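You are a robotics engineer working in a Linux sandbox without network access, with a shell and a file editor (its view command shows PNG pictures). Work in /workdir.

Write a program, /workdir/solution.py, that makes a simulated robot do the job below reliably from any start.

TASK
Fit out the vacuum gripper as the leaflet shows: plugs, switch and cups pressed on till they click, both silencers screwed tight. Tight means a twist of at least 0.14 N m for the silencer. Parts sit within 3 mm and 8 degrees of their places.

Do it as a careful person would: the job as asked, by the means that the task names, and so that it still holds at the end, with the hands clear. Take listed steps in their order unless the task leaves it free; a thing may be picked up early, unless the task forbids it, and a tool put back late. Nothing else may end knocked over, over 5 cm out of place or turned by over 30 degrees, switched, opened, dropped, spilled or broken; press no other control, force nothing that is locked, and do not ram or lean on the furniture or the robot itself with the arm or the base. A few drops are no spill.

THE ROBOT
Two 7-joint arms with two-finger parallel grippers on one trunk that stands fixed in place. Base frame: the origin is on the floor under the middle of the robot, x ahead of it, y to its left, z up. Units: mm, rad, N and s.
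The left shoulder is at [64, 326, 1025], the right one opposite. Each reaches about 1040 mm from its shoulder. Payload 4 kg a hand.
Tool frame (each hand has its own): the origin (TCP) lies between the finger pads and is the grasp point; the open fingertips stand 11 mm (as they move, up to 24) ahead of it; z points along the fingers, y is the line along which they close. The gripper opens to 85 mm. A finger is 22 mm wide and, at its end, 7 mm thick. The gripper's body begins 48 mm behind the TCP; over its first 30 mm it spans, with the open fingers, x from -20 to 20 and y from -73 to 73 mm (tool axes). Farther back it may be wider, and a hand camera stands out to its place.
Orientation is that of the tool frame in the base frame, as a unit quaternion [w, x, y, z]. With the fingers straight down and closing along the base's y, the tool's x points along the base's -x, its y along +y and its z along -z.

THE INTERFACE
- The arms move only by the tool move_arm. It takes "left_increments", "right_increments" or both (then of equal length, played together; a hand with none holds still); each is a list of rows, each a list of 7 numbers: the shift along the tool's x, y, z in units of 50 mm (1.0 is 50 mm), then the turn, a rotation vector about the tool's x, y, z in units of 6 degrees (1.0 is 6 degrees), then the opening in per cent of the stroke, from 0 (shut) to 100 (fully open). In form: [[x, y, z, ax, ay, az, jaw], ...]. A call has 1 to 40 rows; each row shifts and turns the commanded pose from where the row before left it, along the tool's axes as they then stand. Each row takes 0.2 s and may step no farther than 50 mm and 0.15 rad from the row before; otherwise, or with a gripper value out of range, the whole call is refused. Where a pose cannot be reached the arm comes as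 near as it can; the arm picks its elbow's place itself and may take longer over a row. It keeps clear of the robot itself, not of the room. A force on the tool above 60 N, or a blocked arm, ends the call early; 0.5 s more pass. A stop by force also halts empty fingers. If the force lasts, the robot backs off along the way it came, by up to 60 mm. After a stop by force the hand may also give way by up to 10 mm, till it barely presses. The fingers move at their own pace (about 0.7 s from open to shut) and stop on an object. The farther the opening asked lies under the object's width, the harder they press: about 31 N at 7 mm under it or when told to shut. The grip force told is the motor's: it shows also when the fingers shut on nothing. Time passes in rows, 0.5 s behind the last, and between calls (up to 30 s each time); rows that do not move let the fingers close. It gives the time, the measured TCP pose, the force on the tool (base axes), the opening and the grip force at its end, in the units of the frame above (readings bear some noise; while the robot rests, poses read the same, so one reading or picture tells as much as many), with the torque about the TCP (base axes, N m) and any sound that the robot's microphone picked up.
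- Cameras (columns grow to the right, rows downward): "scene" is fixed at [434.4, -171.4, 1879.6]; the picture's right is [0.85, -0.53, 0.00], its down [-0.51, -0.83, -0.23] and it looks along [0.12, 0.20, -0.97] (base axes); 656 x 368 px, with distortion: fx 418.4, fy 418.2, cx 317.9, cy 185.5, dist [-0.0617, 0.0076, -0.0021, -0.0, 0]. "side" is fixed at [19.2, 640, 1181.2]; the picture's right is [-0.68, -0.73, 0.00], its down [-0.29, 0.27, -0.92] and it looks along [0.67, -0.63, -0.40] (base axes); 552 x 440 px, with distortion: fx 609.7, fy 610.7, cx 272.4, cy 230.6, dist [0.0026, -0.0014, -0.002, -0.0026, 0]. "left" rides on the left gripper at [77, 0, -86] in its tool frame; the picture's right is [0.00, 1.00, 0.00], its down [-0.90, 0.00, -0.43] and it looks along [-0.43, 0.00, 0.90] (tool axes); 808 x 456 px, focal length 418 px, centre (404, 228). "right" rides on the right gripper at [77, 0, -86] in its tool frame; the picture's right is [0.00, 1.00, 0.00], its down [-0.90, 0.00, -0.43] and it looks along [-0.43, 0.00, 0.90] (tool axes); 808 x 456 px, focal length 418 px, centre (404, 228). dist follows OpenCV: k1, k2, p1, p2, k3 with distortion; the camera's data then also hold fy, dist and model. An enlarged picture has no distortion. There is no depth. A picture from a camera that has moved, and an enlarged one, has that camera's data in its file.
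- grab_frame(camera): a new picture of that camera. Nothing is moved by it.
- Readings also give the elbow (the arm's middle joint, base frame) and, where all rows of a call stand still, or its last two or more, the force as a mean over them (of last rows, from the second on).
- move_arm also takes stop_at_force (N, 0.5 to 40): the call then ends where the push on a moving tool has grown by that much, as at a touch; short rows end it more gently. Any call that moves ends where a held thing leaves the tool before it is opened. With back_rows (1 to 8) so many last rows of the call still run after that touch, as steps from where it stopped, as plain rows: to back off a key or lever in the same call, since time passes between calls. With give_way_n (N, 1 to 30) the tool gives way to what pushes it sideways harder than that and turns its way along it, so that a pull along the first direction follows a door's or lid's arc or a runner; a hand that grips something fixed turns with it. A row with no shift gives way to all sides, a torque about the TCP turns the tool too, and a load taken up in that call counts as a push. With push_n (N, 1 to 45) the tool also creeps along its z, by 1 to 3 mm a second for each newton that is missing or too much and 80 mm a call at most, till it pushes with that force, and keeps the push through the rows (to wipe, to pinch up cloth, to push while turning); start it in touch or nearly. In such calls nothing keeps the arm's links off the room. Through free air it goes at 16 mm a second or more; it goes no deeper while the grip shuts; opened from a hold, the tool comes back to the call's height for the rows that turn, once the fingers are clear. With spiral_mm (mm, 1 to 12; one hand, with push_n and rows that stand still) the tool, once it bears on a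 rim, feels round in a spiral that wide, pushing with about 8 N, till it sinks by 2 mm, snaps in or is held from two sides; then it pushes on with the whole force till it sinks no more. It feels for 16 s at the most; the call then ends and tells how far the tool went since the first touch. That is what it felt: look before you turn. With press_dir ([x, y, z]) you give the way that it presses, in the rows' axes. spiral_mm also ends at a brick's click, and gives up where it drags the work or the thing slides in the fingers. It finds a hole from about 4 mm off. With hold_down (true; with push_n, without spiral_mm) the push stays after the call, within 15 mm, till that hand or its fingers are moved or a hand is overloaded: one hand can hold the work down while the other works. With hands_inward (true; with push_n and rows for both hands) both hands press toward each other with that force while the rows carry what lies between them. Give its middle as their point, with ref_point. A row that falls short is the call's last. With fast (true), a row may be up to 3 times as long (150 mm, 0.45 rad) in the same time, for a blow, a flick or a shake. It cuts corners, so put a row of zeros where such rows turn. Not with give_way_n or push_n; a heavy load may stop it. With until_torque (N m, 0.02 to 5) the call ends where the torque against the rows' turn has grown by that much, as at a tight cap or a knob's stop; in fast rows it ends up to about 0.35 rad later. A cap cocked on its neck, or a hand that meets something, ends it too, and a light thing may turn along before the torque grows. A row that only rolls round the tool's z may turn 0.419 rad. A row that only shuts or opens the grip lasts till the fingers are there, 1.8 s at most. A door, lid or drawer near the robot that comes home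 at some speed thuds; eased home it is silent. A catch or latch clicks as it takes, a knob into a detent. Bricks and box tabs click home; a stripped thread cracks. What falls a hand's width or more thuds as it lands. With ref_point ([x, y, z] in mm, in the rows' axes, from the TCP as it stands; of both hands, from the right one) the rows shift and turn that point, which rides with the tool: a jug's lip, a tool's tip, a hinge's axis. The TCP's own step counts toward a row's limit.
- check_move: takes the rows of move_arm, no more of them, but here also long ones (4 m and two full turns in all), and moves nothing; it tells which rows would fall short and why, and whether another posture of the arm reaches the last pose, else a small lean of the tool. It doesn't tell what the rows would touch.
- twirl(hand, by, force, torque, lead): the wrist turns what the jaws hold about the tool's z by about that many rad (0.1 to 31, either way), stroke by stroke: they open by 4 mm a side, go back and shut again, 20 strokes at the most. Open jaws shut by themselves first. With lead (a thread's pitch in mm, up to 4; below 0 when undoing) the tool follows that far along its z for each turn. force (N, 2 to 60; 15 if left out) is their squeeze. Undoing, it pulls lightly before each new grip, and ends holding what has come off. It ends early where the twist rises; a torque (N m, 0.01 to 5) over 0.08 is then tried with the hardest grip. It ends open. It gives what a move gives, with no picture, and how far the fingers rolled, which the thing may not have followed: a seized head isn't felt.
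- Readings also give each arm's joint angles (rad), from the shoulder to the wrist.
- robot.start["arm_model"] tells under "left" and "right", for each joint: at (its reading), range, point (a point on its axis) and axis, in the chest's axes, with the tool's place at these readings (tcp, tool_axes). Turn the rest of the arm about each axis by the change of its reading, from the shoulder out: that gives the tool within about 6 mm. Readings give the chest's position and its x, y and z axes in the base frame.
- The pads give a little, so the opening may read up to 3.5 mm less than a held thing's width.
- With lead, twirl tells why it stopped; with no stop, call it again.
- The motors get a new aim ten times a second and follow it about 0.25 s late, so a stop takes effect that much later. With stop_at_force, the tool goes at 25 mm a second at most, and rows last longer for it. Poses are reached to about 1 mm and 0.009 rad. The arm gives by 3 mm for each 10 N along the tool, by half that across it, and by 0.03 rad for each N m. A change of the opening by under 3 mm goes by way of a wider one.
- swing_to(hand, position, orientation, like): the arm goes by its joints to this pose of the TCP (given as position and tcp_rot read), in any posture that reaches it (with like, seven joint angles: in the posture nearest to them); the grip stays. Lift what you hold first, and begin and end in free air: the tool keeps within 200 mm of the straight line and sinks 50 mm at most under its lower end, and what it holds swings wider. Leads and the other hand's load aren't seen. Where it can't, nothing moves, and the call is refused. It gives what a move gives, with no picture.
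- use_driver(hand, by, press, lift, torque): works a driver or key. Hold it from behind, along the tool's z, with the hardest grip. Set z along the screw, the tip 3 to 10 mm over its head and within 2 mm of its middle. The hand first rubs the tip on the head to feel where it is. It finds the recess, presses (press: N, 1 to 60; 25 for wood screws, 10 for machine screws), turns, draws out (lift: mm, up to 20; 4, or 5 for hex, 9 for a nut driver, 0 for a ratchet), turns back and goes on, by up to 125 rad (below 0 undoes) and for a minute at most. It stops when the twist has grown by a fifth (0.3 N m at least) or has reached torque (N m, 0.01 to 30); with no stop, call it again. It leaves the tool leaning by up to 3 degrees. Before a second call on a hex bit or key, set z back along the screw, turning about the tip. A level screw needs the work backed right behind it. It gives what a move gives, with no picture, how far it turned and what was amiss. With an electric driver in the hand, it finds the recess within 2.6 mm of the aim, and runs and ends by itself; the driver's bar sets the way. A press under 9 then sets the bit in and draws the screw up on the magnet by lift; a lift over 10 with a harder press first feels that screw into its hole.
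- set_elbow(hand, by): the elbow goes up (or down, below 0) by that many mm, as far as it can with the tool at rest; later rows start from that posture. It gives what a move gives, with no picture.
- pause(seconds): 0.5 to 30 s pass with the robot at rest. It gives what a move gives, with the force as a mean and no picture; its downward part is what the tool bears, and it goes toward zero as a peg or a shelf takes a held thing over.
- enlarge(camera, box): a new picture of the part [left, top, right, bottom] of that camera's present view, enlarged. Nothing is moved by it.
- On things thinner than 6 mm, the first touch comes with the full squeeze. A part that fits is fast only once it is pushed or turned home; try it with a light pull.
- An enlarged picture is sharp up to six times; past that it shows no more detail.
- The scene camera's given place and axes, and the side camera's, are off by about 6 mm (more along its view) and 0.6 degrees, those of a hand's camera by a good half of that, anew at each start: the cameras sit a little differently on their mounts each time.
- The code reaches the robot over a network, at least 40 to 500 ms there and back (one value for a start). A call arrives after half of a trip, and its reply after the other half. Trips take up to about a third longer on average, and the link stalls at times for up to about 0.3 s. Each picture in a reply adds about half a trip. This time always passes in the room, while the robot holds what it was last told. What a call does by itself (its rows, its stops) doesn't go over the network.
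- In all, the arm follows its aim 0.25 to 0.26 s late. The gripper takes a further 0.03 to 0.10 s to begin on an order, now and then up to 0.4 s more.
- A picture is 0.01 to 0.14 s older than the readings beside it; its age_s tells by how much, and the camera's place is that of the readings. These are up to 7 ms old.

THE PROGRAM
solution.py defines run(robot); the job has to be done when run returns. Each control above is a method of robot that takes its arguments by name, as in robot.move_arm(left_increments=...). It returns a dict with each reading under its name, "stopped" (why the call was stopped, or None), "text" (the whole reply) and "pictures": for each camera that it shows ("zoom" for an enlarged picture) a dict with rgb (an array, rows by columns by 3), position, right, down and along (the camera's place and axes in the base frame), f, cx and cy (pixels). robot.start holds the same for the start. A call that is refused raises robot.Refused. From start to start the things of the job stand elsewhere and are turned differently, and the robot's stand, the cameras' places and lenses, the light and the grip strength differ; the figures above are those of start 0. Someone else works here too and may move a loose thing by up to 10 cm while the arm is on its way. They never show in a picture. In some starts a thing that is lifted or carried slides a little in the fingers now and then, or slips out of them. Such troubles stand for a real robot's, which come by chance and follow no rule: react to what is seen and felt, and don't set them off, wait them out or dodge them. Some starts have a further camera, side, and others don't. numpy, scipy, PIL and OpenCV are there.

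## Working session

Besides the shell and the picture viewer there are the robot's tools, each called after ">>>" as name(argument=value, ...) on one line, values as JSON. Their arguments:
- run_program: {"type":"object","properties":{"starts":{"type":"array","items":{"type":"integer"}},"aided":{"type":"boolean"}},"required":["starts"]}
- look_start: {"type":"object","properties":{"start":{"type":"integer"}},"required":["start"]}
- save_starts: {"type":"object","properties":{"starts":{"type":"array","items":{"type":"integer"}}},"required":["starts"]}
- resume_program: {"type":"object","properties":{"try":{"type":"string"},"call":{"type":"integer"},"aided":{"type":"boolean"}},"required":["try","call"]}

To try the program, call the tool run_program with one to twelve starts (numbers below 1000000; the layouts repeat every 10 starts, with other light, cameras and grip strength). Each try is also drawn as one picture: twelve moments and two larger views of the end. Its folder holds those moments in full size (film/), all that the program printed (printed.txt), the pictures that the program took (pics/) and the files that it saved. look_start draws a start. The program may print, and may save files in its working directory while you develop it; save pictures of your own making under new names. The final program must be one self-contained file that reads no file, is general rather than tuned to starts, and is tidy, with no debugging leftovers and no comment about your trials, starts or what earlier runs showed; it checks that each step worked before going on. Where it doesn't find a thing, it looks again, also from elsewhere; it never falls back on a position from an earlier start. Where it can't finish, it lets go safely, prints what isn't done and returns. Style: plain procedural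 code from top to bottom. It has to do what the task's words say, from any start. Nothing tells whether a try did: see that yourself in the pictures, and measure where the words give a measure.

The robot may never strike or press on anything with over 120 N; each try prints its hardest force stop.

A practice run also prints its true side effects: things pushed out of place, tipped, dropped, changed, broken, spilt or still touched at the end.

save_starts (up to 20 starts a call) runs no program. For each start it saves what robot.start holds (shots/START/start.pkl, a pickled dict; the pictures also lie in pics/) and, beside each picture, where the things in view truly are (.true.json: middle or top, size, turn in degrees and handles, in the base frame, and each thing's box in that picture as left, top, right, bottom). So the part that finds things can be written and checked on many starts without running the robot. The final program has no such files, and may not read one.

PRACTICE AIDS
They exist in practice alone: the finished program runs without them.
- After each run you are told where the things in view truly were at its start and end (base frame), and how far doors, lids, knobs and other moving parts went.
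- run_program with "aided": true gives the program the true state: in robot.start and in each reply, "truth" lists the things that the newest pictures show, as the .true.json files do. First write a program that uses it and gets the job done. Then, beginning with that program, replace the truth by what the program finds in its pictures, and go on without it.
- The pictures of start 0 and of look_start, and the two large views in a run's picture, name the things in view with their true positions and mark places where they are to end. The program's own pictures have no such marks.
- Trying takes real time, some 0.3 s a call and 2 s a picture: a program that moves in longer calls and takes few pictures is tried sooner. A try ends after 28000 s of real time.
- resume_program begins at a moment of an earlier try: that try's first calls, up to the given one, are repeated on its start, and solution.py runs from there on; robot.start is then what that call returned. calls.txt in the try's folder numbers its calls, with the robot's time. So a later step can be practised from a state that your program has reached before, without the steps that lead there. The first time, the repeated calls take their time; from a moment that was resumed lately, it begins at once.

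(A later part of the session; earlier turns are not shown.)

```bash
cd /workdir; cat src/f_things.py src/g_plan.py
```

```text
# ---------------------------------------------------------------- finding the loose things

def new_thing(kind, p, R, score=1.0):
    return dict(kind=kind, p=p, R=R, score=score, sight=2.0, mounted=False, in_seat=False)


def middle_of(thing):
    return thing["p"] + thing["R"] @ MODELS[thing["kind"]]["middle"]


def loose_parts():
    return [thing for thing in STATE["things"] if thing["kind"] in PARTS and not thing["in_seat"]]


def hiding_solids():
    """What may hide a loose part: the higher furniture, the body with what is on it, the nests and the leaflet."""
    furniture = [block(*limits) for limits in FURNITURE if TABLE < limits[5] < 300]
    return furniture + MODELS["body"]["solids"] + solids_of([t for t in STATE["things"] if t["kind"] not in PARTS or t["in_seat"]])


def ground(points):
    """The height of what lies under these points: the table, a nest or the body."""
    z = np.full(points.shape[:-1], TABLE)
    for nest in STATE["things"]:
        if nest["kind"] in NESTS:
            z[(np.abs((points - nest["p"]) @ nest["R"])[..., :2] < [57, 54.5]).all(-1)] = NEST_TOP
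    z[(np.abs(points[..., :2]) < [124, 74]).all(-1)] = 0
    return z


def resting_ways(kind):
    """The ways in which a part can rest, upright first."""
    if kind == "switch":
        return [np.eye(3), rot_x(np.pi / 2), rot_x(-np.pi / 2), rot_y(np.pi / 2), rot_y(-np.pi / 2), rot_x(np.pi)]
    lying = rot_y(1.32 if kind == "cup" else np.pi / 2)
    return [np.eye(3), lying] + ([rot_x(np.pi)] if kind in ("plug", "silencer", "cup") else [])


def resting_place(kind, R, middle, level):
    """Where the foot of a part is, if it rests at that level with its middle over that point."""
    model = MODELS[kind]
    return np.r_[(middle - R @ model["middle"])[:2], level - (model["points"] @ R[2]).min()]


def headings(kind, R, step=15):
    round_from_above = kind != "switch" and abs(R[2, 2]) > 0.9
    return [R] if round_from_above else [rot_z(a) @ R for a in np.radians(np.arange(0, 360, step))]


def backed(score, sight):
    """A score, lowered where less than two full views back it."""
    return score * np.sqrt(np.minimum(sight / 2, 1))


def merit(thing):
    """How well a find is borne out. Shiny pins show poorly, most parts stand upright, and a closer look may have failed there."""
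    standing = thing["R"][2, 2] > 0.9
    failures = sum(other["kind"] == thing["kind"] and np.linalg.norm(middle_of(other) - middle_of(thing)) < 8 for other in STATE["missed"])
    return backed(thing["score"], thing["sight"]) + standing * (0.15 if thing["kind"] == "pin" else 0.06) - 0.08 * failures


def refined(thing, views, reaches=(4, 3, 2, 2), slack=3.0):
    """The thing with its pose fitted to the views."""
    kind, middle = thing["kind"], middle_of(thing)
    tilt = 0.02 if kind != "switch" and abs(thing["R"][2, 2]) < 0.9 else 1e-4

    def arrange(x):
        R = rot(x[3:]) @ thing["R"]
        return middle + x[:3] - R @ MODELS[kind]["middle"], R

    turn = 0.1 if len(headings(kind, thing["R"])) > 1 or kind not in PARTS else 1e-4
    p, R = arrange(fit_edges(MODELS[kind]["shape"], views, arrange, [slack, slack, 0.01, tilt, tilt, turn], reaches)[0])
    score, sight = scores(kind, views, p, R)
    return dict(thing, p=p, R=R, score=score[0], sight=sight[0])


def stays(thing, views):
    """Whether nothing in these views speaks against a thing's known place."""
    score, sight = scores(thing["kind"], views, thing["p"], thing["R"], square_grid(4, 1))
    return sight.mean() < (0.7 if thing["kind"] in PARTS else 0.3) or score.max() > 0.35 * thing["score"]


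def find_stand(kind, views, around, half, turns):
    """The leaflet or a nest, somewhere round its usual place on the table."""
    shifts, trials = square_grid(half, 4), []
    rough = [shrunk(view, 3) for view in best_views(views, np.array([*around, TABLE]), 4, shifts + [*around, TABLE])]
    for R in map(rot_z, np.radians(turns)):
        score, sight = scores(kind, rough, np.array([*around, TABLE]), R, shifts)
        score *= np.sqrt(sight)
        trials.append((score.max(), shifts[score.argmax()] + [*around, TABLE], R))
    best = sorted(trials, key=lambda trial: -trial[0])[:3]
    found = [refined(refined(new_thing(kind, p, R), rough, (3, 2, 2), 10), views) for _, p, R in best]
    return max(found, key=lambda thing: thing["score"])


def table_grid(step):
    x0, x1, y0, y1 = TABLE_AREA
    x, y = np.meshgrid(np.arange(x0, x1, step), np.arange(y0, y1, step))
    return np.dstack([x, y, np.zeros_like(x)]).astype(float)


def peaks(values, least, size):
    """Rows and columns of the peaks that stand out most from their surroundings."""
    relief = values - 0.6 * cv2.GaussianBlur(values, (0, 0), size)
    found, chosen = np.argwhere((relief >= cv2.dilate(relief, np.ones((size, size)))) & (values > least)), []
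    for cell in found[np.argsort(-relief[tuple(found.T)])]:
        if len(chosen) < 16 and all(np.abs(cell - other).max() > size / 2 for other in chosen):
            chosen.append(cell)
    return chosen


def agreement(views, fields, points):
    """The mean of the fields at these points, over the views that show them."""
    total, sight = np.zeros(points.shape[:-1]), np.zeros(points.shape[:-1])
    for view, field in zip(views, fields):
        pixels = project(view, points)
        seen = look_up(view["cover"], pixels, 999.0) < points[..., 2] + 1
        total += seen * unpacked(look_up(field, pixels))
        sight += seen
    return total / np.maximum(sight, 1)


def colour_seeds(kind, way, views):
    """Places where the views agree on the part's main colour, if it rests this way."""
    model, colour, grid = MODELS[kind], PARTS[kind]["colour"], table_grid(2.5)
    heights = [(part["points"] @ way[2]).mean() for part in model["shape"] if part["colour"] == colour]
    grid[..., 2] = ground(grid) + heights[-1] - (model["points"] @ way[2]).min()
    agree = agreement(views, [colour_field(view, colour) for view in views], grid)
    return [grid[r, c] for r, c in peaks(cv2.GaussianBlur(agree, (0, 0), np.ptp(model["points"][:, 0]) / 9), 0.28, 9)]


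def edge_seeds(kind, way, views):
    """Places where the views show the outline of a colourless part, if it rests this way."""
    grid, rough = table_grid(2.5), [shrunk(view, 1.5) for view in views]
    grid[..., 2] = ground(grid)
    core = grid + UP * (0.8 * np.ptp(MODELS[kind]["points"] @ way[2]))
    busy = agreement(rough, (packed(cv2.GaussianBlur(np.linalg.norm(unpacked(edge_field(view)), axis=2), (0, 0), 2.5)) for view in rough), core)
    best, solids = np.zeros(grid.shape[:2]), obstacles(*(thing for thing in STATE["things"] if thing["kind"] in NESTS))
    for r, c in itertools.product(*(range(0, size, 32) for size in best.shape)):
        cells = np.argwhere(busy[r:r + 32, c:c + 32] > 0.33) + [r, c]
        cells = tuple(cells[distances(grid[tuple(cells.T)] + 6 * UP, solids).min(0) > 3.5].T)
        if len(cells[0]):
            tile = grid[cells]
            at, near = tile.mean(0), best_views(rough, tile.mean(0), 4, tile)
            for R in headings(kind, way, 20):
                if R[1, 2] > -1e-6:
                    score, sight = scores(kind, near, resting_place(kind, R, at, at[2]), R, tile - at)
                    best[cells] = np.maximum(best[cells], backed(score, sight))
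    return [grid[r, c] for r, c in peaks(best, 0.25, 9)]


def best_views(views, at, count, points=None):
    """The nearest views that show something of these points."""
    points = at + square_grid(10, 10) + 12 * UP if points is None else points + 12 * UP
    return sorted((view for view in views if in_sight(view, points).mean() > 0.12), key=lambda view: np.linalg.norm(view["c"] - at))[:count]


def part_near(kind, way, views, at, half):
    """The best pose for a part that rests this way near a point."""
    views, trials = best_views(views, at, 5), []
    rough, shifts = [shrunk(view, max(1, view["f"] / np.linalg.norm(view["c"] - at) / 0.7)) for view in views[:3]], square_grid(half, 2)
    for R, level in itertools.product(headings(kind, way), np.unique(ground(at + square_grid(8, 8)))):
        p = resting_place(kind, R, at, level)
        score = scores(kind, rough, p, R, shifts)[0] * (ground(at + shifts) == level)
        trials.append(new_thing(kind, p + shifts[score.argmax()], R, score.max()))
    trials.sort(key=lambda thing: -thing["score"])
    close = [thing for thing in trials[:4] if thing["score"] > trials[0]["score"] - 0.12]
    return max((refined(thing, views) for thing in close), key=lambda thing: thing["score"])


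def clashes(thing):
    """Whether a part would claim room that is taken. It may stand in a nest's collar; a pin upright on the body is a post."""
    if thing["kind"] == "pin" and thing["R"][2, 2] > 0.9 and thing["p"][2] > -1:
        return True
    core = MODELS[thing["kind"]]["middle"] * np.linspace(0.3, 1.7, 5)[:, None]
    taken = [solid for solid in obstacles() if np.linalg.norm(solid[0] - thing["p"] - 6 * UP) > 2.5]
    return gap(np.c_[core @ thing["R"].T + thing["p"], np.full(5, 2.5)], taken) < 0


def missing(kind):
    return sum(step[0] == kind for step in STEPS) - sum(thing["kind"] == kind for thing in STATE["things"])


def find_parts(views):
    """Add the loose parts that these views show to the known things: clear upright ones first, then the rest."""
    views, found = [behind(view, hiding_solids()) for view in views], []

    def search(kinds, upright):
        clear = [behind(view, solids_of(loose_parts())) for view in views]
        for kind in filter(missing, kinds):
            for way in resting_ways(kind)[:1] if upright else resting_ways(kind)[1:]:
                seeds = (edge_seeds if kind == "pin" else colour_seeds)(kind, way, clear)
                trials = [part_near(kind, way, clear, seed, 8 if upright else 12) for seed in seeds]
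                if way[2, 2] < -0.9:
                    trials += [part_near(kind, np.eye(3), clear, middle_of(thing), 4) for thing in trials if thing["score"] > 0.25]
                found.extend(trials)

    def accept(least):
        for thing in sorted(found, key=lambda thing: -merit(thing)):
            if merit(thing) > least and missing(thing["kind"]) and not clashes(thing):
                STATE["things"].append(thing)

    for kinds in (("cup", "plug", "cartridge", "switch"), ("silencer", "sleeve"), ("pin",)):
        for upright in (True, False):
            search(kinds, upright)
            accept(SURE)
    accept(0.33)
    return found


def find_things(views):
    """Forget where the loose things were, and find them in these views."""
    known = {thing["kind"]: thing for thing in STATE["things"]}
    STATE["things"] = [thing for thing in STATE["things"] if thing["in_seat"]]
    clear = [behind(view, hiding_solids()) for view in views]
    for kind, (around, half, turns) in STANDS.items():
        thing = known.get(kind)
        if not (thing and thing["score"] > 0.55 and stays(thing, clear)):
            thing = find_stand(kind, clear, around, half, turns)
        if thing["score"] > 0.3:
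            STATE["things"].append(thing)
    return find_parts(views)


def survey(views, refit=False):
    """Look over the whole table and find the loose things; from further places if some are missing or doubtful."""
    views = list(views)
    for places in VIEWPOINTS:
        for eye, target in places:
            hand = aim_camera(STATE["hands"], np.array([*target, TABLE]), np.array(eye, float))
            if hand:
                views.append(take_view(hand))
        for hand in STATE["hands"] if refit else ():
            fit_frame(hand, [view for view in views if view["hand"] == hand], (4, 3, 2, 2))
        find_things(views)
        if not any(map(missing, PARTS)) and all(merit(thing) > SURE for thing in loose_parts()):
            break


# ---------------------------------------------------------------- planning grips

def grips(kind, crosswise=False):
    """Ways to hold a part, best first; crosswise ones only serve to turn it. hold is the part's pose in the tool frame."""
    zones, leans = PARTS[kind]["grips"][:1], (0, 10, -10, 20, -20, 30, -30, -34, 38, -38, 45, -45, 52)
    if crosswise:
        zones, leans = PARTS[kind]["grips"], (90, -90, 70, -70, 110, -110, 135, -135, 145, -145, 180)
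    found = []
    for (low, high, middle, across), quarter, lean in itertools.product(zones, range(4 if kind == "switch" else 1), leans):
        width = 42 if quarter % 2 else across
        R, tip, balls = tool_axes(quarter * np.pi / 2, np.radians(lean)).T, fingertip(width), hand_balls(width + 3)
        for aside, depth in itertools.product((0, -4, 4, -8, 8), (2, 4, 6, 9, 12, 15)):
            p = np.array([aside, 0, tip - depth]) - middle * R[:, 2]
            axis = p + np.outer(np.arange(low, high, 0.5), R[:, 2])
            contact = ((np.abs(axis[:, 0]) < 11) & (axis[:, 2] < tip)).sum() / 2
            if contact >= 8.5 and (kind != "cup" or depth >= 6) and gap(balls, placed(MODELS[kind]["solids"], p, R)) > 0:
                cost = abs(abs(lean) - 90) / 20 + 0.2 * max(0, 9 - depth) if crosswise else abs(lean) / (20 if lean > 0 else 14)
                cost += 0.15 * max(0, 21 - contact) + 0.012 * aside ** 2 + 0.3 * (quarter % 2)
                found.append(dict(cost=cost, family=(quarter, lean), hold=(p, R), width=width))
    return sorted(found + (end_grips(kind) if crosswise else []), key=lambda grip: grip["cost"])


def end_grips(kind):
    """Ways to hold a lying round part by its two ends."""
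    length, found = 2 * MODELS[kind]["middle"][2], []
    for sign, aside, depth in itertools.product((1, -1), (0, -4, 4, -6, 6), (3, 5, 8)) if kind not in ("switch", "cup") else ():
        R = rot_x(sign * np.pi / 2)
        p = np.array([aside, 0, fingertip(length) - depth]) - R[:, 2] * length / 2
        found.append(dict(cost=5 + 0.03 * aside ** 2 - 0.2 * depth, family=("ends", sign), hold=(p, R), width=length))
    return found


def tool_for(p, R, hold):
    """The tool's pose that puts a part, held so, at this pose."""
    axes = R @ hold[1].T
    return p - axes @ hold[0], axes


def easiest_turns(hand, kind, p, R, hold):
    """The part's poses that look alike, with what they cost the arm, easiest first."""
    alike = [R] if kind == "switch" else [R @ rot_z(a) for a in np.radians(np.arange(0, 360, 15))]
    options = [(strain(hand, *tool_for(p, axes, hold)) + 10 * max(0, 0.65 + (axes @ hold[1][2])[2]), axes)
               for axes in alike if abs((axes @ hold[1][1])[2]) < 0.15 and (axes @ hold[1][2])[2] < -0.5]
    return sorted((option for option in options if np.isfinite(option[0])), key=lambda option: option[0])


def ways_out(hand, p, R, balls):
    """Ways from a pose up to cruising height, each a cost and a list of poses: straight up, slanting, or round the shoulder."""
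    rise = max(CRUISE - moved_balls(balls, p, R)[:, 2].min(), 15)
    yield 0, [(p + rise * UP, R)]
    if -0.99 < R[2, 2] < -0.5 and p[2] < 0:
        for direction in (unit(UP - R[:, 2]), -R[:, 2]):
            yield 0.3, [(p + rise * direction / direction[2], R)]
        for via, aside in itertools.product((p - 50 * R[:, 2], p - 20 * R[:, 2]), (0, 0.25, -0.25)):
            raised = (rise + p[2] - via[2]) / np.linalg.norm((via - shoulder_in_cell(hand))[:2])
            yield 0.6, [(via, R), arm_places(hand, joints(hand, via, R) + [aside, -raised, 0, 0, 0, 0])[1:]]


def room_along(hand, way, balls, load, solids):
    """The hand's least room on a way through these poses; 0 where it is too tight, for the hand or its load."""
    least, near = 99.0, solids[distances(way[0][0][None], solids)[:, 0] < 170]
    for (p, R), (end, end_axes), spare in zip(way, way[1:], (-1.5, 5)):
        if np.isinf(strain(hand, end, end_axes)):
            return 0.0
        for share in np.linspace(0, 1, 9) ** 1.6:
            at, axes = p + share * (end - p), rot(share * rotvec(end_axes @ R.T)) @ R
            least = min(least, clearance(hand, at, axes, balls, solids))
            if least < least_room() or np.abs(end - p)[:2].max() > 1 and gap(moved_balls(load, at, axes), near) < spare:
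                return 0.0
    return least


def best_access(hand, kind, p, turns, grip, solids, bound=np.inf):
    """The cheapest way for the hand to be at a part's place with this grip, and to get there and away."""
    best, load = None, load_balls(kind, grip["hold"])
    shut, opened = hand_balls(grip["width"]), {play: hand_balls(grip["width"] + play) for play in (12, 6)}
    for effort, axes in turns:
        if effort >= bound:
            break
        at, R = tool_for(p, axes, grip["hold"])
        room_shut = min(clearance(hand, at, R, shut, solids), 5)
        if room_shut < least_room() or effort + 0.5 * (5 - room_shut) >= bound:
            continue
        for play, balls in opened.items():
            if clearance(hand, at, R, balls, solids) < least_room():
                continue
            for cost, way in ways_out(hand, at, R, np.vstack([balls, load])):
                cost += effort + (play < 12) * 0.8
                if cost + 0.5 * (5 - room_shut) < bound:
                    room = room_along(hand, [(at, R)] + way, balls, load, solids)
                    cost += 0.5 * (5 - min(room, room_shut))
                    if room and cost < bound:
                        bound, best = cost, dict(cost=cost, p=at, R=R, way=way, opening=grip["width"] + play, part_axes=axes)
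    return best


def plan_transfer(thing, goals, bound=np.inf, crosswise=False, ignored=()):
    """The cheapest hand and grip that take a part from where it is to one of the goals (place and axes)."""
    kind, solids, best, turns = thing["kind"], obstacles(thing, *ignored), None, {}
    for grip, hand in itertools.product(grips(kind, crosswise), STATE["hands"]):
        key = (hand, grip["family"])
        if key not in turns:
            turns[key] = [easiest_turns(hand, kind, p, R, grip["hold"]) for p, R in [(thing["p"], thing["R"])] + goals]
        here, *there = turns[key]
        if not here or not any(there):
            continue
        cost = grip["cost"] + 0.7 * (hand != STATE["busy"])
        easiest = min(options[0][0] for options in there if options)
        pick = best_access(hand, kind, thing["p"], here, grip, solids, bound - cost - easiest - 0.1)
        for goal, options in zip(goals, there) if pick else ():
            place = best_access(hand, kind, goal[0], options, grip, solids, bound - cost - pick["cost"] - 0.1)
            if place:
                bound = cost + pick["cost"] + place["cost"]
                best = dict(cost=bound, thing=thing, hand=hand, grip=grip, pick=pick, goal=goal)
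    return best


def free_spots(thing, distance, count):
    """Roomy places on the table, about that far from the shoulders, where a part can be set down; each with the arm's bearing."""
    points = np.array([(x, y, TABLE + 12) for x in range(-320, 421, 20) for y in range(-160, 141, 20)], float)
    room = distances(points, obstacles(thing)[1:]).min(0)
    shoulders = [shoulder_in_cell(hand) for hand in STATE["hands"]]
    away = np.max([np.linalg.norm((points - at)[:, :2], axis=1) for at in shoulders], 0)
    cost = np.abs(away - distance) / 8 - np.minimum(room, 75) + np.abs(points[:, 0]) / 15
    cost += 99 * (np.linalg.norm((points - thing["p"])[:, :2], axis=1) < 90) + 99 * (room < 30)
    spots = []
    for point in points[np.argsort(cost)]:
        if len(spots) < count and all(np.linalg.norm(point - spot) > 80 for spot, _ in spots):
            outward = point - min(shoulders, key=lambda at: np.linalg.norm(at - point))
            spots.append((point, np.arctan2(outward[1], outward[0])))
    return spots


def upright_goals(thing):
    """Poses in which a part stands free on the table."""
    kind = thing["kind"]
    turns = np.radians(np.arange(0, 360, 45 if kind == "switch" else 360))
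    return [(resting_place(kind, R, spot, TABLE), R) for spot, bearing in free_spots(thing, 560, 3) for R in map(rot_z, bearing + turns)]


def lying_ways(kind):
    return [way for way in resting_ways(kind) if abs(way[2, 2]) < 0.9]


def lying_goals(thing):
    """Poses in which a part lies on the table with its top toward the arm, so that a slanting grip can stand it up."""
    kind, onward = thing["kind"], upright_goals(thing)
    for (spot, bearing), turn, way in itertools.product(free_spots(thing, 620, 10), (0, 0.6, -0.6), lying_ways(kind)):
        R = rot_z(bearing + turn + np.pi - np.arctan2(way[1, 2], way[0, 2])) @ way
        p = resting_place(kind, R, spot, TABLE)
        if plan_transfer(dict(thing, p=p, R=R), onward, 9, ignored=[thing]):
            yield p, R


def resting_goals(thing, ways, above=0):
    """Poses in which a part rests in one of these ways, turned anyhow, at free places on the table or just above them."""
    turned = [rot_z(a) @ way for way in ways for a in np.radians(np.arange(0, 360, 30))]
    return [(resting_place(thing["kind"], R, spot, TABLE + above), R) for spot, _ in free_spots(thing, 600, 3) for R in turned]


def plan_staging(thing, ignored=()):
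    """A plan that brings a part a step nearer to standing in a free place: upside down, lying anyhow, lying ready, upright."""
    if thing["R"][2, 2] < -0.9:
        choices = [resting_goals(thing, lying_ways(thing["kind"]), above) for above in (0, 6)] + [resting_goals(thing, [thing["R"]])]
    else:
        plan = plan_transfer(thing, upright_goals(thing), ignored=ignored)
        if plan or thing["R"][2, 2] > 0.9:
            return plan
        choices = itertools.chain(([goal] for goal in itertools.islice(lying_goals(thing), 6)), [resting_goals(thing, [thing["R"]])])
    return next(filter(None, (plan_transfer(thing, goals, crosswise=True, ignored=ignored) for goals in choices)), None)


def plan_step(kind, seat):
    """What to do next to get a part of this kind to its seat: take it there, restage it, or clear a neighbour away."""
    candidates = [thing for thing in STATE["things"] if thing["in_seat"] and not thing["mounted"]]
    candidates = candidates or sorted((t for t in loose_parts() if t["kind"] == kind), key=lambda t: np.linalg.norm(t["p"] - seat))
    best = None
    for thing in candidates:
        best = plan_transfer(thing, [(seat, np.eye(3))], best["cost"] - 1 if best else 13) or best
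    if best:
        return dict(best, to_seat=True)
    for plan in filter(None, map(plan_staging, candidates)):
        return dict(plan, to_seat=False)
    for thing in candidates:
        others = sorted((other for other in loose_parts() if other is not thing), key=lambda other: np.linalg.norm(other["p"] - thing["p"]))
        near = [other for other in others if np.linalg.norm(other["p"] - thing["p"]) < 120]
        if near and plan_staging(thing, near):
            for plan in filter(None, map(plan_staging, near)):
                return dict(plan, to_seat=False)
    return None


def plan_strokes(thing):
    """The hand, grip and range of turns (from the first, clockwise) for screwing a silencer down."""
    solids, best, step = obstacles(thing), None, np.radians(10)
    for grip, hand in itertools.product(grips("silencer"), STATE["hands"]):
        if abs((grip["hold"][0] + 35 * grip["hold"][1][:, 2])[0]) > 1 or best and grip["cost"] > best["cost"]:
            continue
        balls = np.vstack([hand_balls(grip["width"]), hand_balls(grip["width"] + 10)])
        poses = [tool_for(thing["p"] - 2 * UP, rot_z(-k * step), grip["hold"]) for k in range(36)]
        efforts = np.array([strain(hand, p, R) + (0 if clearance(hand, p, R, balls, solids) > 3 else np.inf) for p, R in poses])
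        for first, count in itertools.product(range(36), range(5, 23, 2)):
            cost = grip["cost"] + 0.5 * efforts.take(range(first - 1, first + count + 2), mode="wrap").max() + 25 / count
            cost += 0.7 * (hand != STATE["busy"])
            if cost < (best["cost"] if best else np.inf):
                way = next(ways_out(hand, *poses[first], balls))[1]
                if room_along(hand, [poses[first]] + way, balls, balls[:0], solids):
                    best = dict(cost=cost, hand=hand, grip=grip, first=-first * step, sweep=count * step, way=way)
    return best
```

```bash
cd /workdir; cat src/h_work.py
```

```text
# ---------------------------------------------------------------- taking a part

def forget(thing):
    """A part isn't where it was thought to be: the table has to be looked over anew."""
    STATE["things"] = [other for other in STATE["things"] if other is not thing]
    STATE["stale"] = True
    if STATE["held"] is thing:
        STATE["held"] = None


def among_others(view, thing):
    """The view, knowing what else may hide this thing."""
    others = [other for other in STATE["things"] if other is not thing and other is not STATE["held"]]
    furniture = [block(*limits) for limits in FURNITURE if TABLE < limits[5] < 300]
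    near = [other for other in others if other["kind"] in PARTS and np.linalg.norm(other["p"] - thing["p"]) < 120]
    return behind(view, furniture + MODELS["body"]["solids"] + solids_of(near + [other for other in others if other["kind"] in NESTS]))


def neighbours_stay(view, thing):
    """Whether the other loose things round this one still stand where they were."""
    return all(stays(other, [among_others(view, other)]) for other in STATE["things"] if other is not thing and not other["in_seat"]
               and np.linalg.norm(other["p"] - thing["p"]) < (180 if other["kind"] in PARTS else 400))


def turned_round(view, kind, p, R):
    """Whether this is a switch whose lettering shows at the other end of its display."""
    ends = np.array([(square_grid(3, 0.5) + [x, 0, 36]) @ R.T + p for x in (8, -8)])
    if kind != "switch" or R[:, 2] @ unit(view["c"] - ends.mean((0, 1))) < 0.25 or in_sight(view, ends).mean() < 0.9:
        return False
    lettered, blank = look_up(view["soft"], project(view, ends)).mean((1, 2))
    return blank > lettered + 1200


def found_again(view, thing, must_show):
    """Correct a loose part's pose from a view; a lying one may turn out to point the other way. False if it isn't there."""
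    view, kind = among_others(view, thing), thing["kind"]
    if scores(kind, [view], thing["p"], thing["R"])[1][0] < 0.3 and not must_show:
        return True
    rough, shifts = shrunk(view, max(1, view["f"] / np.linalg.norm(view["c"] - thing["p"]) / 1.5)), square_grid(9, 1)

    def fitted(turn):
        trials = []
        for a in (0, 0.12, -0.12, 0.24, -0.24) if len(headings(kind, thing["R"])) > 1 else (0,):
            R = rot_z(turn + a) @ thing["R"]
            p = middle_of(thing) - R @ MODELS[kind]["middle"]
            score = scores(kind, [rough], p, R, shifts)[0] - 0.005 * np.linalg.norm(shifts, axis=1)
            trials.append(dict(thing, p=p + shifts[score.argmax()], R=R, score=score.max()))
        return refined(max(trials, key=lambda trial: trial["score"]), [view], (6, 4, 3, 2))

    seen = fitted(0)
    if abs(thing["R"][2, 2]) < 0.9 and kind != "sleeve":
        reverse = fitted(np.pi)
        STATE["dbg"] = seen["score"], seen["sight"], reverse["score"], reverse["sight"]
        seen = reverse if reverse["score"] > seen["score"] + 0.04 and min(reverse["sight"], seen["sight"]) > 0.8 else seen
    if seen["score"] < 0.25 or seen["sight"] < 0.2:
        STATE["missed"].append(thing)
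        return False
    thing.update(p=seen["p"], R=seen["R"] @ rot_z(np.pi * turned_round(view, kind, seen["p"], seen["R"])))
    return True


def leave(hand, way):
    """Take the hand out along the part of this way that lies above it."""
    STATE["aim"][hand] = (tool_pose(hand)[0], STATE["aim"][hand][1])
    return follow(hand, [pose for pose in way if pose[0][2] > tool_pose(hand)[0][2]], step=15)


def reach_for(plan):
    """Bring the open fingers round a part, looking at it twice on the way. True if they are there."""
    hand, thing, grip, access = plan["hand"], plan["thing"], plan["grip"], plan["pick"]
    way, spin, balls = access["way"], thing["R"].T @ access["part_axes"], hand_balls(access["opening"])
    outward = unit(way[0][0] - access["p"])
    height = (MODELS[thing["kind"]]["points"] @ thing["R"][2]).max() + thing["p"][2]
    lowest = moved_balls(balls, access["p"], access["R"])[:, 2].min()
    above = outward * min((height + 6 - lowest) / outward[2], np.linalg.norm(way[0][0] - access["p"]))
    for close in (False, True):
        view = take_view(hand, middle_of(thing), 110) if close else take_view(hand)
        if not (found_again(view, thing, close) and (close or STATE["fresh"] or neighbours_stay(view, thing))):
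            STATE["doubts"].append(view)
            STATE["stale"] = True
            return False
        p, R = tool_for(thing["p"], thing["R"] @ spin, grip["hold"])
        if np.linalg.norm(rotvec(R @ access["R"].T)) > 0.6:
            return False
        if np.linalg.norm(p - access["p"]) > 2.5 and clearance(hand, p, R, balls, obstacles(thing)) < least_room() / 2:
            return False
        if not close and not follow(hand, way[-2::-1] + [(p + above, R)], stop_at_force=8):
            STATE["stale"] = True
            return False
    settle(hand, p + above, R, 1.2)
    if move(hand, p, R, step=4, stop_at_force=8):
        settle(hand, p, R, 1.5)
    STATE["stale"] = np.linalg.norm(tool_pose(hand)[0] - p) > 3
    return not STATE["stale"]


def pick(plan):
    """Take a part as planned, and lift it. True if the hand holds it."""
    hand, thing, grip, access = plan["hand"], plan["thing"], plan["grip"], plan["pick"]
    spin = thing["R"].T @ access["part_axes"]
    set_jaw(hand, access["opening"])
    if not travel(hand, *access["way"][-1]):
        STATE["stale"] = True
        return False
    if not reach_for(plan):
        leave(hand, access["way"])
        return False
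    STATE.update(fresh=False, doubts=[])
    if abs(set_jaw(hand, 0) - grip["width"]) < 3.5:
        p, R = tool_pose(hand)
        pivot = rotvec(R.T @ thing["R"] @ spin @ grip["hold"][1].T)[1]
        foot = (thing["p"] - p) @ R * [1, 0, 1] + grip["hold"][0] * [0, 1, 0]
        thing.update(hold=(foot, rot_y(pivot) @ grip["hold"][1]), width=grip["width"], in_seat=False)
        STATE["held"] = thing
        note_edges(hand, look_at_held(hand))
        lifted = leave(hand, [(at + p - access["p"], axes) for at, axes in access["way"]])
        if lifted or not holding(hand):
            return still_held(hand)
    set_jaw(hand, access["opening"])
    leave(hand, access["way"])
    STATE["missed"].append(thing)
    forget(thing)
    return False


def still_held(hand):
    """Whether the part is still in the fingers; if not, the hand opens and rises."""
    if holding(hand):
        return True
    if STATE["held"]:
        forget(STATE["held"])
        p, R = tool_pose(hand)
        if p[0] < 280:
            leave(hand, [(np.r_[p[:2], CRUISE + 30], R)])
        set_jaw(hand, 40)
    return False


def held_pose(hand, hold):
    p, R = tool_pose(hand)
    return p + R @ hold[0], R @ hold[1]


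def look_at_held(hand):
    call("pause", seconds=0.5)
    return take_view(hand, held_pose(hand, STATE["held"]["hold"])[0] + 5 * UP, 100)


def note_edges(hand, view):
    """Remember the clearest edges on the held part: their points in the camera's axes, and their normals in the picture."""
    held, rough = STATE["held"], shrunk(view, 1.5)
    if turned_round(view, held["kind"], *held_pose(hand, held["hold"])):
        held["hold"] = (held["hold"][0], held["hold"][1] @ rot_z(np.pi))
    (p, R), shape = held_pose(hand, held["hold"]), MODELS[held["kind"]]["shape"]
    layers, low, _ = draw_shape(rough, shape, p, R)
    layers = cv2.dilate(layers, np.ones((3, 3)))
    pixels = np.argwhere(layers >= 0)[:, ::-1] + low
    depths = np.array([(R @ part["points"].mean(0) + p - view["c"]) @ view["C"][:, 2] - 6 for part in shape])[layers[layers >= 0]]
    points = np.c_[(pixels - rough["centre"]) / rough["f"], np.ones(len(pixels))] * depths[:, None]
    edges = unpacked(edge_field(rough))[pixels[:, 1], pixels[:, 0]] * (rough["cover"][pixels[:, 1], pixels[:, 0], None] < 999)
    strength, angle = np.linalg.norm(edges, axis=1), np.arctan2(edges[:, 1], edges[:, 0]) / 2
    order = np.argsort(-strength)[:(strength > 0.3).sum()]
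    order = order[np.sort(np.unique(pixels[order] // 3, axis=0, return_index=True)[1])]
    chosen = np.r_[order[np.abs(angle[order]) > 0.7][:55], order[np.abs(angle[order]) <= 0.7][:35]]
    held["edges"] = points[chosen], np.c_[np.cos(angle[chosen]), np.sin(angle[chosen])]


def check_hold(hand, view):
    """See whether the held part has slid up or down in the fingers since its edges were noted, and correct its hold."""
    held = STATE["held"]
    (points, normals), rises = held["edges"], np.arange(-18, 10, 0.25)
    if len(points) < 20:
        return
    score, seen = edges_along(shrunk(view, 1.5), points @ view["C"].T + view["c"], normals, np.outer(rises, UP))
    score *= np.sqrt(seen)
    STATE["dbg"] = score[np.abs(rises) < 0.8].max(), score.max()
    if score.max() > max(score[np.abs(rises) < 0.8].max() + 0.15, 0.45):
        rise = rises[score.argmax()] * UP
        held.update(hold=(held["hold"][0] + rise @ tool_pose(hand)[1], held["hold"][1]), edges=(points + rise @ view["C"], normals))


def body_shift(view, in_front):
    """How far the body seems to lie from its place in this view."""
    view = behind(view, solids_of(in_front + [thing for thing in STATE["things"] if thing["mounted"]]))
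    x, _ = fit_edges(MODELS["body"]["shape"], [view], lambda x: (np.r_[x, 0], np.eye(3)), [1.5, 1.5], (9, 6, 4, 3, 2))
    return np.r_[x, 0]


def bring(hand, goal, hover):
    """Carry the held part to that height over a pose, and see there how it sits. Gives the way of access and the view."""
    held = STATE["held"]
    for _ in range(3):
        turns = easiest_turns(hand, held["kind"], *goal, held["hold"])
        access = best_access(hand, held["kind"], goal[0], turns, held, obstacles())
        if not access or not travel(hand, *access["way"][-1]) or not still_held(hand):
            break
        outward = unit(access["way"][0][0] - access["p"])
        follow(hand, access["way"][-2::-1] + [(access["p"] + outward * hover / outward[2], access["R"])], stop_at_force=5)
        if not still_held(hand):
            break
        view = look_at_held(hand)
        check_hold(hand, view)
        p, R = tool_for(goal[0], access["part_axes"], held["hold"])
        lower = np.r_[(p - access["p"])[:2], min(0, p[2] - access["p"][2])]
        if np.linalg.norm(lower) < 2 and np.linalg.norm(rotvec(R @ access["R"].T)) < 0.06:
            return dict(access, p=p, R=R), view
        leave(hand, access["way"])
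    still_held(hand)
    return None, None


# ---------------------------------------------------------------- putting a part down or in

def ease_off(hand):
    """Give way till the tool bears next to nothing."""
    for _ in range(4):
        push = force(hand)
        if np.linalg.norm(push) < 2.5:
            break
        nudge(hand, push / [5, 5, 3.5])


def let_go(hand, opening):
    ease_off(hand)
    set_jaw(hand, opening)
    STATE["held"] = None


def set_down(hand, goals):
    """Set the held part down on the table, in the first of these poses that the hand can reach."""
    thing = STATE["held"]
    for goal in goals:
        access, _ = bring(hand, goal, 20)
        if not STATE["held"]:
            return
        if access:
            if move(hand, access["p"] + 4 * UP, access["R"], step=4, stop_at_force=4):
                move(hand, access["p"] - 8 * UP, step=0.8, stop_at_force=2.5)
            if still_held(hand):
                p, R = held_pose(hand, thing["hold"])
                let_go(hand, access["opening"])
                thing.update(p=np.r_[p[:2], resting_place(thing["kind"], goal[1], p, TABLE)[2]], R=access["part_axes"])
                leave(hand, access["way"])
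            return
    for spot, bearing in free_spots(thing, 560, 12):
        if np.isfinite(strain(hand, spot, tool_axes(bearing, 0))) and travel(hand, spot + 170 * UP, tool_axes(bearing, 0)):
            move(hand, spot, step=4, stop_at_force=4)
            break
    let_go(hand, thing["width"] + 14)
    nudge(hand, UP * max(0, CRUISE + 30 - tool_pose(hand)[0][2]))
    forget(thing)


def clicked():
    """Whether the last click heard was that of a part going home."""
    clicks = [sound for sound in STATE["sounds"] if "snap" in sound or "click" in sound or "pop" in sound]
    return bool(clicks) and "pop" not in clicks[-1]


def entered(height, depth):
    return height < depth - min(5, depth / 2)


def press_down(hand, p, depth):
    """Press the held part down its seat in small steps, giving way sideways. Gives the tool's height over p."""
    part, free = PARTS[STATE["held"]["kind"]], 0
    for _ in range(40):
        push, height = force(hand), tool_pose(hand)[0][2] - p[2]
        most = 3 if not part["clicks"] and abs(height) < 1.5 else part["press"] if entered(height, depth) else min(part["press"], 9)
        if clicked() or not holding(hand) or height < -8 or push[2] > most:
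            break
        free = free + 1 if np.linalg.norm(push) < 2.5 else 0
        if free > 2 and height > 4:
            nudge(hand, -height * UP, step=1.5, stop_at_force=4)
            free = 0
        else:
            nudge(hand, np.r_[push[:2] / 10 * (np.linalg.norm(push[:2]) > 2), -2.2 if 4 < push[2] < most - 8 else -1.2])
    return tool_pose(hand)[0][2] - p[2]


def caught(hand):
    """Whether a seat holds the held part from both sides: then the hand can't follow a shift to and fro."""
    side, places = STATE["aim"][hand][1][:, 1], []
    for shift in (3 * side + UP, -6 * side, 3 * side - UP):
        nudge(hand, shift)
        places.append(tool_pose(hand)[0] @ side)
    return places[0] - places[1] < 3.5


def press_home(hand, p, R, depth):
    """Lower the held part into its seat, which is that deep, till the tool is at p. Gives "home", "part way" or None.

    A part that should click, but wasn't heard to, is tried with a light pull.
    """
    clicks = PARTS[STATE["held"]["kind"]]["clicks"]
    STATE["sounds"] = []
    if move(hand, p + (depth + 3) * UP, R, step=3, stop_at_force=5):
        settle(hand, p + (depth + 3) * UP, R, 0.6)
        move(hand, p, step=1.5, stop_at_force=4)
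    for feel_round in (True, False):
        height = press_down(hand, p, depth)
        if not holding(hand):
            break
        if clicked() if clicks else abs(height) < 1.5:
            return "home"
        ease_off(hand)
        if not clicks and abs(height) < 3.5 or entered(height, depth) and caught(hand):
            return "home" if clicks and abs(height) < 1.5 and not nudge(hand, 4 * UP, step=0.5, stop_at_force=6) else "part way"
        if feel_round:
            play(hand, [row(hand)] * 2, push_n=8, spiral_mm=4, press_dir=(-R[2]).tolist())
            STATE["aim"][hand] = (tool_pose(hand)[0], R)
    return None


def seat_held(hand, seat, depth):
    """Get the held part into its seat. Gives the way of access, and how far the part went."""
    thing = STATE["held"]
    for _ in range(2):
        access, view = bring(hand, (seat, np.eye(3)), depth + PARTS[thing["kind"]].get("hover", 12))
        if not access:
            break
        p, R = held_pose(hand, thing["hold"])
        p, R = tool_for(seat + body_shift(view, [dict(thing, p=p, R=R)]), access["part_axes"], thing["hold"])
        reached = press_home(hand, p, R, depth)
        if reached:
            return access, reached
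        ease_off(hand)
        leave(hand, access["way"])
        if not still_held(hand):
            break
    return None, None


def height_in_seat(hand, kind, seat, depth):
    """How high over its seat a part of this kind is seen to sit there; None if there is none."""
    thing = new_thing(kind, seat, np.eye(3))
    view = take_view(hand, seat + 20 * UP, 120)
    rises = np.arange(-2.5, depth + 1, 0.5)
    shift = body_shift(view, [thing])
    beside = [other for other in STATE["things"] if other["mounted"] and np.linalg.norm((other["p"] - seat)[:2]) > 1]
    view = behind(view, MODELS["body"]["solids"] + solids_of(beside))
    score, _ = scores(kind, [view], seat + shift, np.eye(3), np.outer(rises, UP))
    return rises[score.argmax()] if score.max() > 0.3 else None


def note_in_seat(hand, kind, seat, depth):
    """Look for a part in this seat. Gives it, if there is one, and adds it to the known things."""
    rise = height_in_seat(hand, kind, seat, depth)
    if rise is None:
        return None
    STATE["things"].append(dict(new_thing(kind, seat + max(rise, 0) * UP, np.eye(3)), in_seat=True))
    return STATE["things"][-1]


def mount(hand, seat, depth):
    """Put the held part in its seat, let go, and look at it. Gives it, if it is home; else it may be left loose in the seat."""
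    kind = STATE["held"]["kind"]
    access, reached = seat_held(hand, seat, depth)
    if not reached:
        return None
    forget(STATE["held"])
    let_go(hand, access["opening"])
    nudge(hand, 30 * UP, step=8)
    thing = note_in_seat(hand, kind, seat, depth)
    leave(hand, access["way"])
    STATE["stale"] = not thing
    if thing and thing["p"][2] - seat[2] < (5 if reached == "home" else 0 if PARTS[kind]["clicks"] else 2.6):
        thing.update(p=seat, mounted=True)
        return thing
    return None


def look_anew(kind, seat, depth, seat_tried):
    """Find all loose things again; one may have stayed in the seat."""
    STATE["things"] = [thing for thing in STATE["things"] if thing["mounted"] or not thing["in_seat"]]
    hand = seat_tried and aim_camera(STATE["hands"], seat, seat + [0, -110, 200])
    if hand:
        note_in_seat(hand, kind, seat, depth)
    survey(STATE["doubts"])
    STATE.update(stale=False, fresh=True)


def fit_part(kind, seat, depth):
    """Get a part of this kind into its seat. Gives it, or None."""
    seat_tried = False
    for _ in range(12):
        if STATE["stale"]:
            look_anew(kind, seat, depth, seat_tried)
        plan = plan_step(kind, seat)
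        if not plan:
            if STATE["fresh"]:
                return None
            STATE["stale"] = True
        elif pick(plan):
            seat_tried |= plan["to_seat"]
            thing = plan["to_seat"] and mount(plan["hand"], seat, depth)
            if thing:
                return thing
            if STATE["held"]:
                set_down(plan["hand"], itertools.chain([] if plan["to_seat"] else [plan["goal"]], upright_goals(STATE["held"])))
    return None


# ---------------------------------------------------------------- screwing

def twist(hand, centre):
    """The torque against a clockwise turn about the upright through centre."""
    torque = STATE["frame"][hand][1].T @ reading(hand, "wrist_torque")
    return (torque + np.cross(tool_pose(hand)[0] - centre, force(hand)) / 1000)[2]


def turn_about(hand, centre, angle, lead=0.0, **options):
    """Turn the hand about the upright through centre, rising by lead for each full turn. True if nothing stopped it."""
    p, R = STATE["aim"][hand]
    rows = []
    for a in np.linspace(0, angle, 1 + int(np.ceil(abs(angle) / 0.135)))[1:]:
        rows += rows_to(hand, centre + rot_z(a) @ (p - centre) + UP * lead * a / (2 * np.pi), rot_z(a) @ R)
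    return play(hand, rows + [row(hand)], **options)


def turn_till_tight(plan, centre):
    """Turn the silencer at centre stroke by stroke, and in small steps once the twist rises. True if it got tight."""
    hand, grip = plan["hand"], plan["grip"]
    turned, small_steps, firm_steps = 0.0, 0, 0
    for _ in range(30):
        p, R = tool_for(centre - UP * min(THREAD, PITCH * turned / (2 * np.pi)), rot_z(plan["first"]), grip["hold"])
        if turned > 45 or not move(hand, p, R, step=4, stop_at_force=10):
            return False
        settle(hand, p, R, 1.0)
        if abs(set_jaw(hand, 0) - grip["width"]) > 3.5:
            return False
        angle = 0.0
        for _ in range(60):
            if small_steps:
                small_steps -= 1
                turn_about(hand, centre, -0.035)
            elif not turn_about(hand, centre, angle - plan["sweep"], PITCH, until_torque=0.11):
                small_steps = 24
            load = twist(hand, centre)
            firm_steps += load > FIRM
            if load > TIGHT or firm_steps > 8:
                return True
            small_steps = max(small_steps, 8 * (load > 0.1))
            angle = (0.5 - rotvec(STATE["aim"][hand][1] @ R.T)[2]) % (2 * np.pi) - 0.5
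            if angle > plan["sweep"] - 0.05:
                break
        turned += angle
        set_jaw(hand, grip["width"] + 10)
        turn_about(hand, centre, angle)
    return False


def screw_tight(thing):
    """Screw a silencer down. True if it is tight, and is seen to have sunk by its thread."""
    plan = plan_strokes(thing)
    if not plan:
        return False
    hand, seat = plan["hand"], thing["p"]
    set_jaw(hand, plan["grip"]["width"] + 10)
    if not travel(hand, *plan["way"][-1]):
        return False
    p, R = tool_for(seat, rot_z(plan["first"]), plan["grip"]["hold"])
    move(hand, p + 25 * UP, R, stop_at_force=8)
    tight = turn_till_tight(plan, seat + body_shift(take_view(hand, seat + 20 * UP, 120), []))
    set_jaw(hand, plan["grip"]["width"] + 10)
    p, R = tool_pose(hand)
    leave(hand, [(p + 30 * UP, R)])
    thing["p"] = seat - THREAD * UP
    rise = height_in_seat(hand, "silencer", thing["p"], THREAD + 3)
    leave(hand, [(np.r_[p[:2], plan["way"][-1][0][2]], R)])
    return tight and (rise is None or rise < THREAD - 1.2)
```

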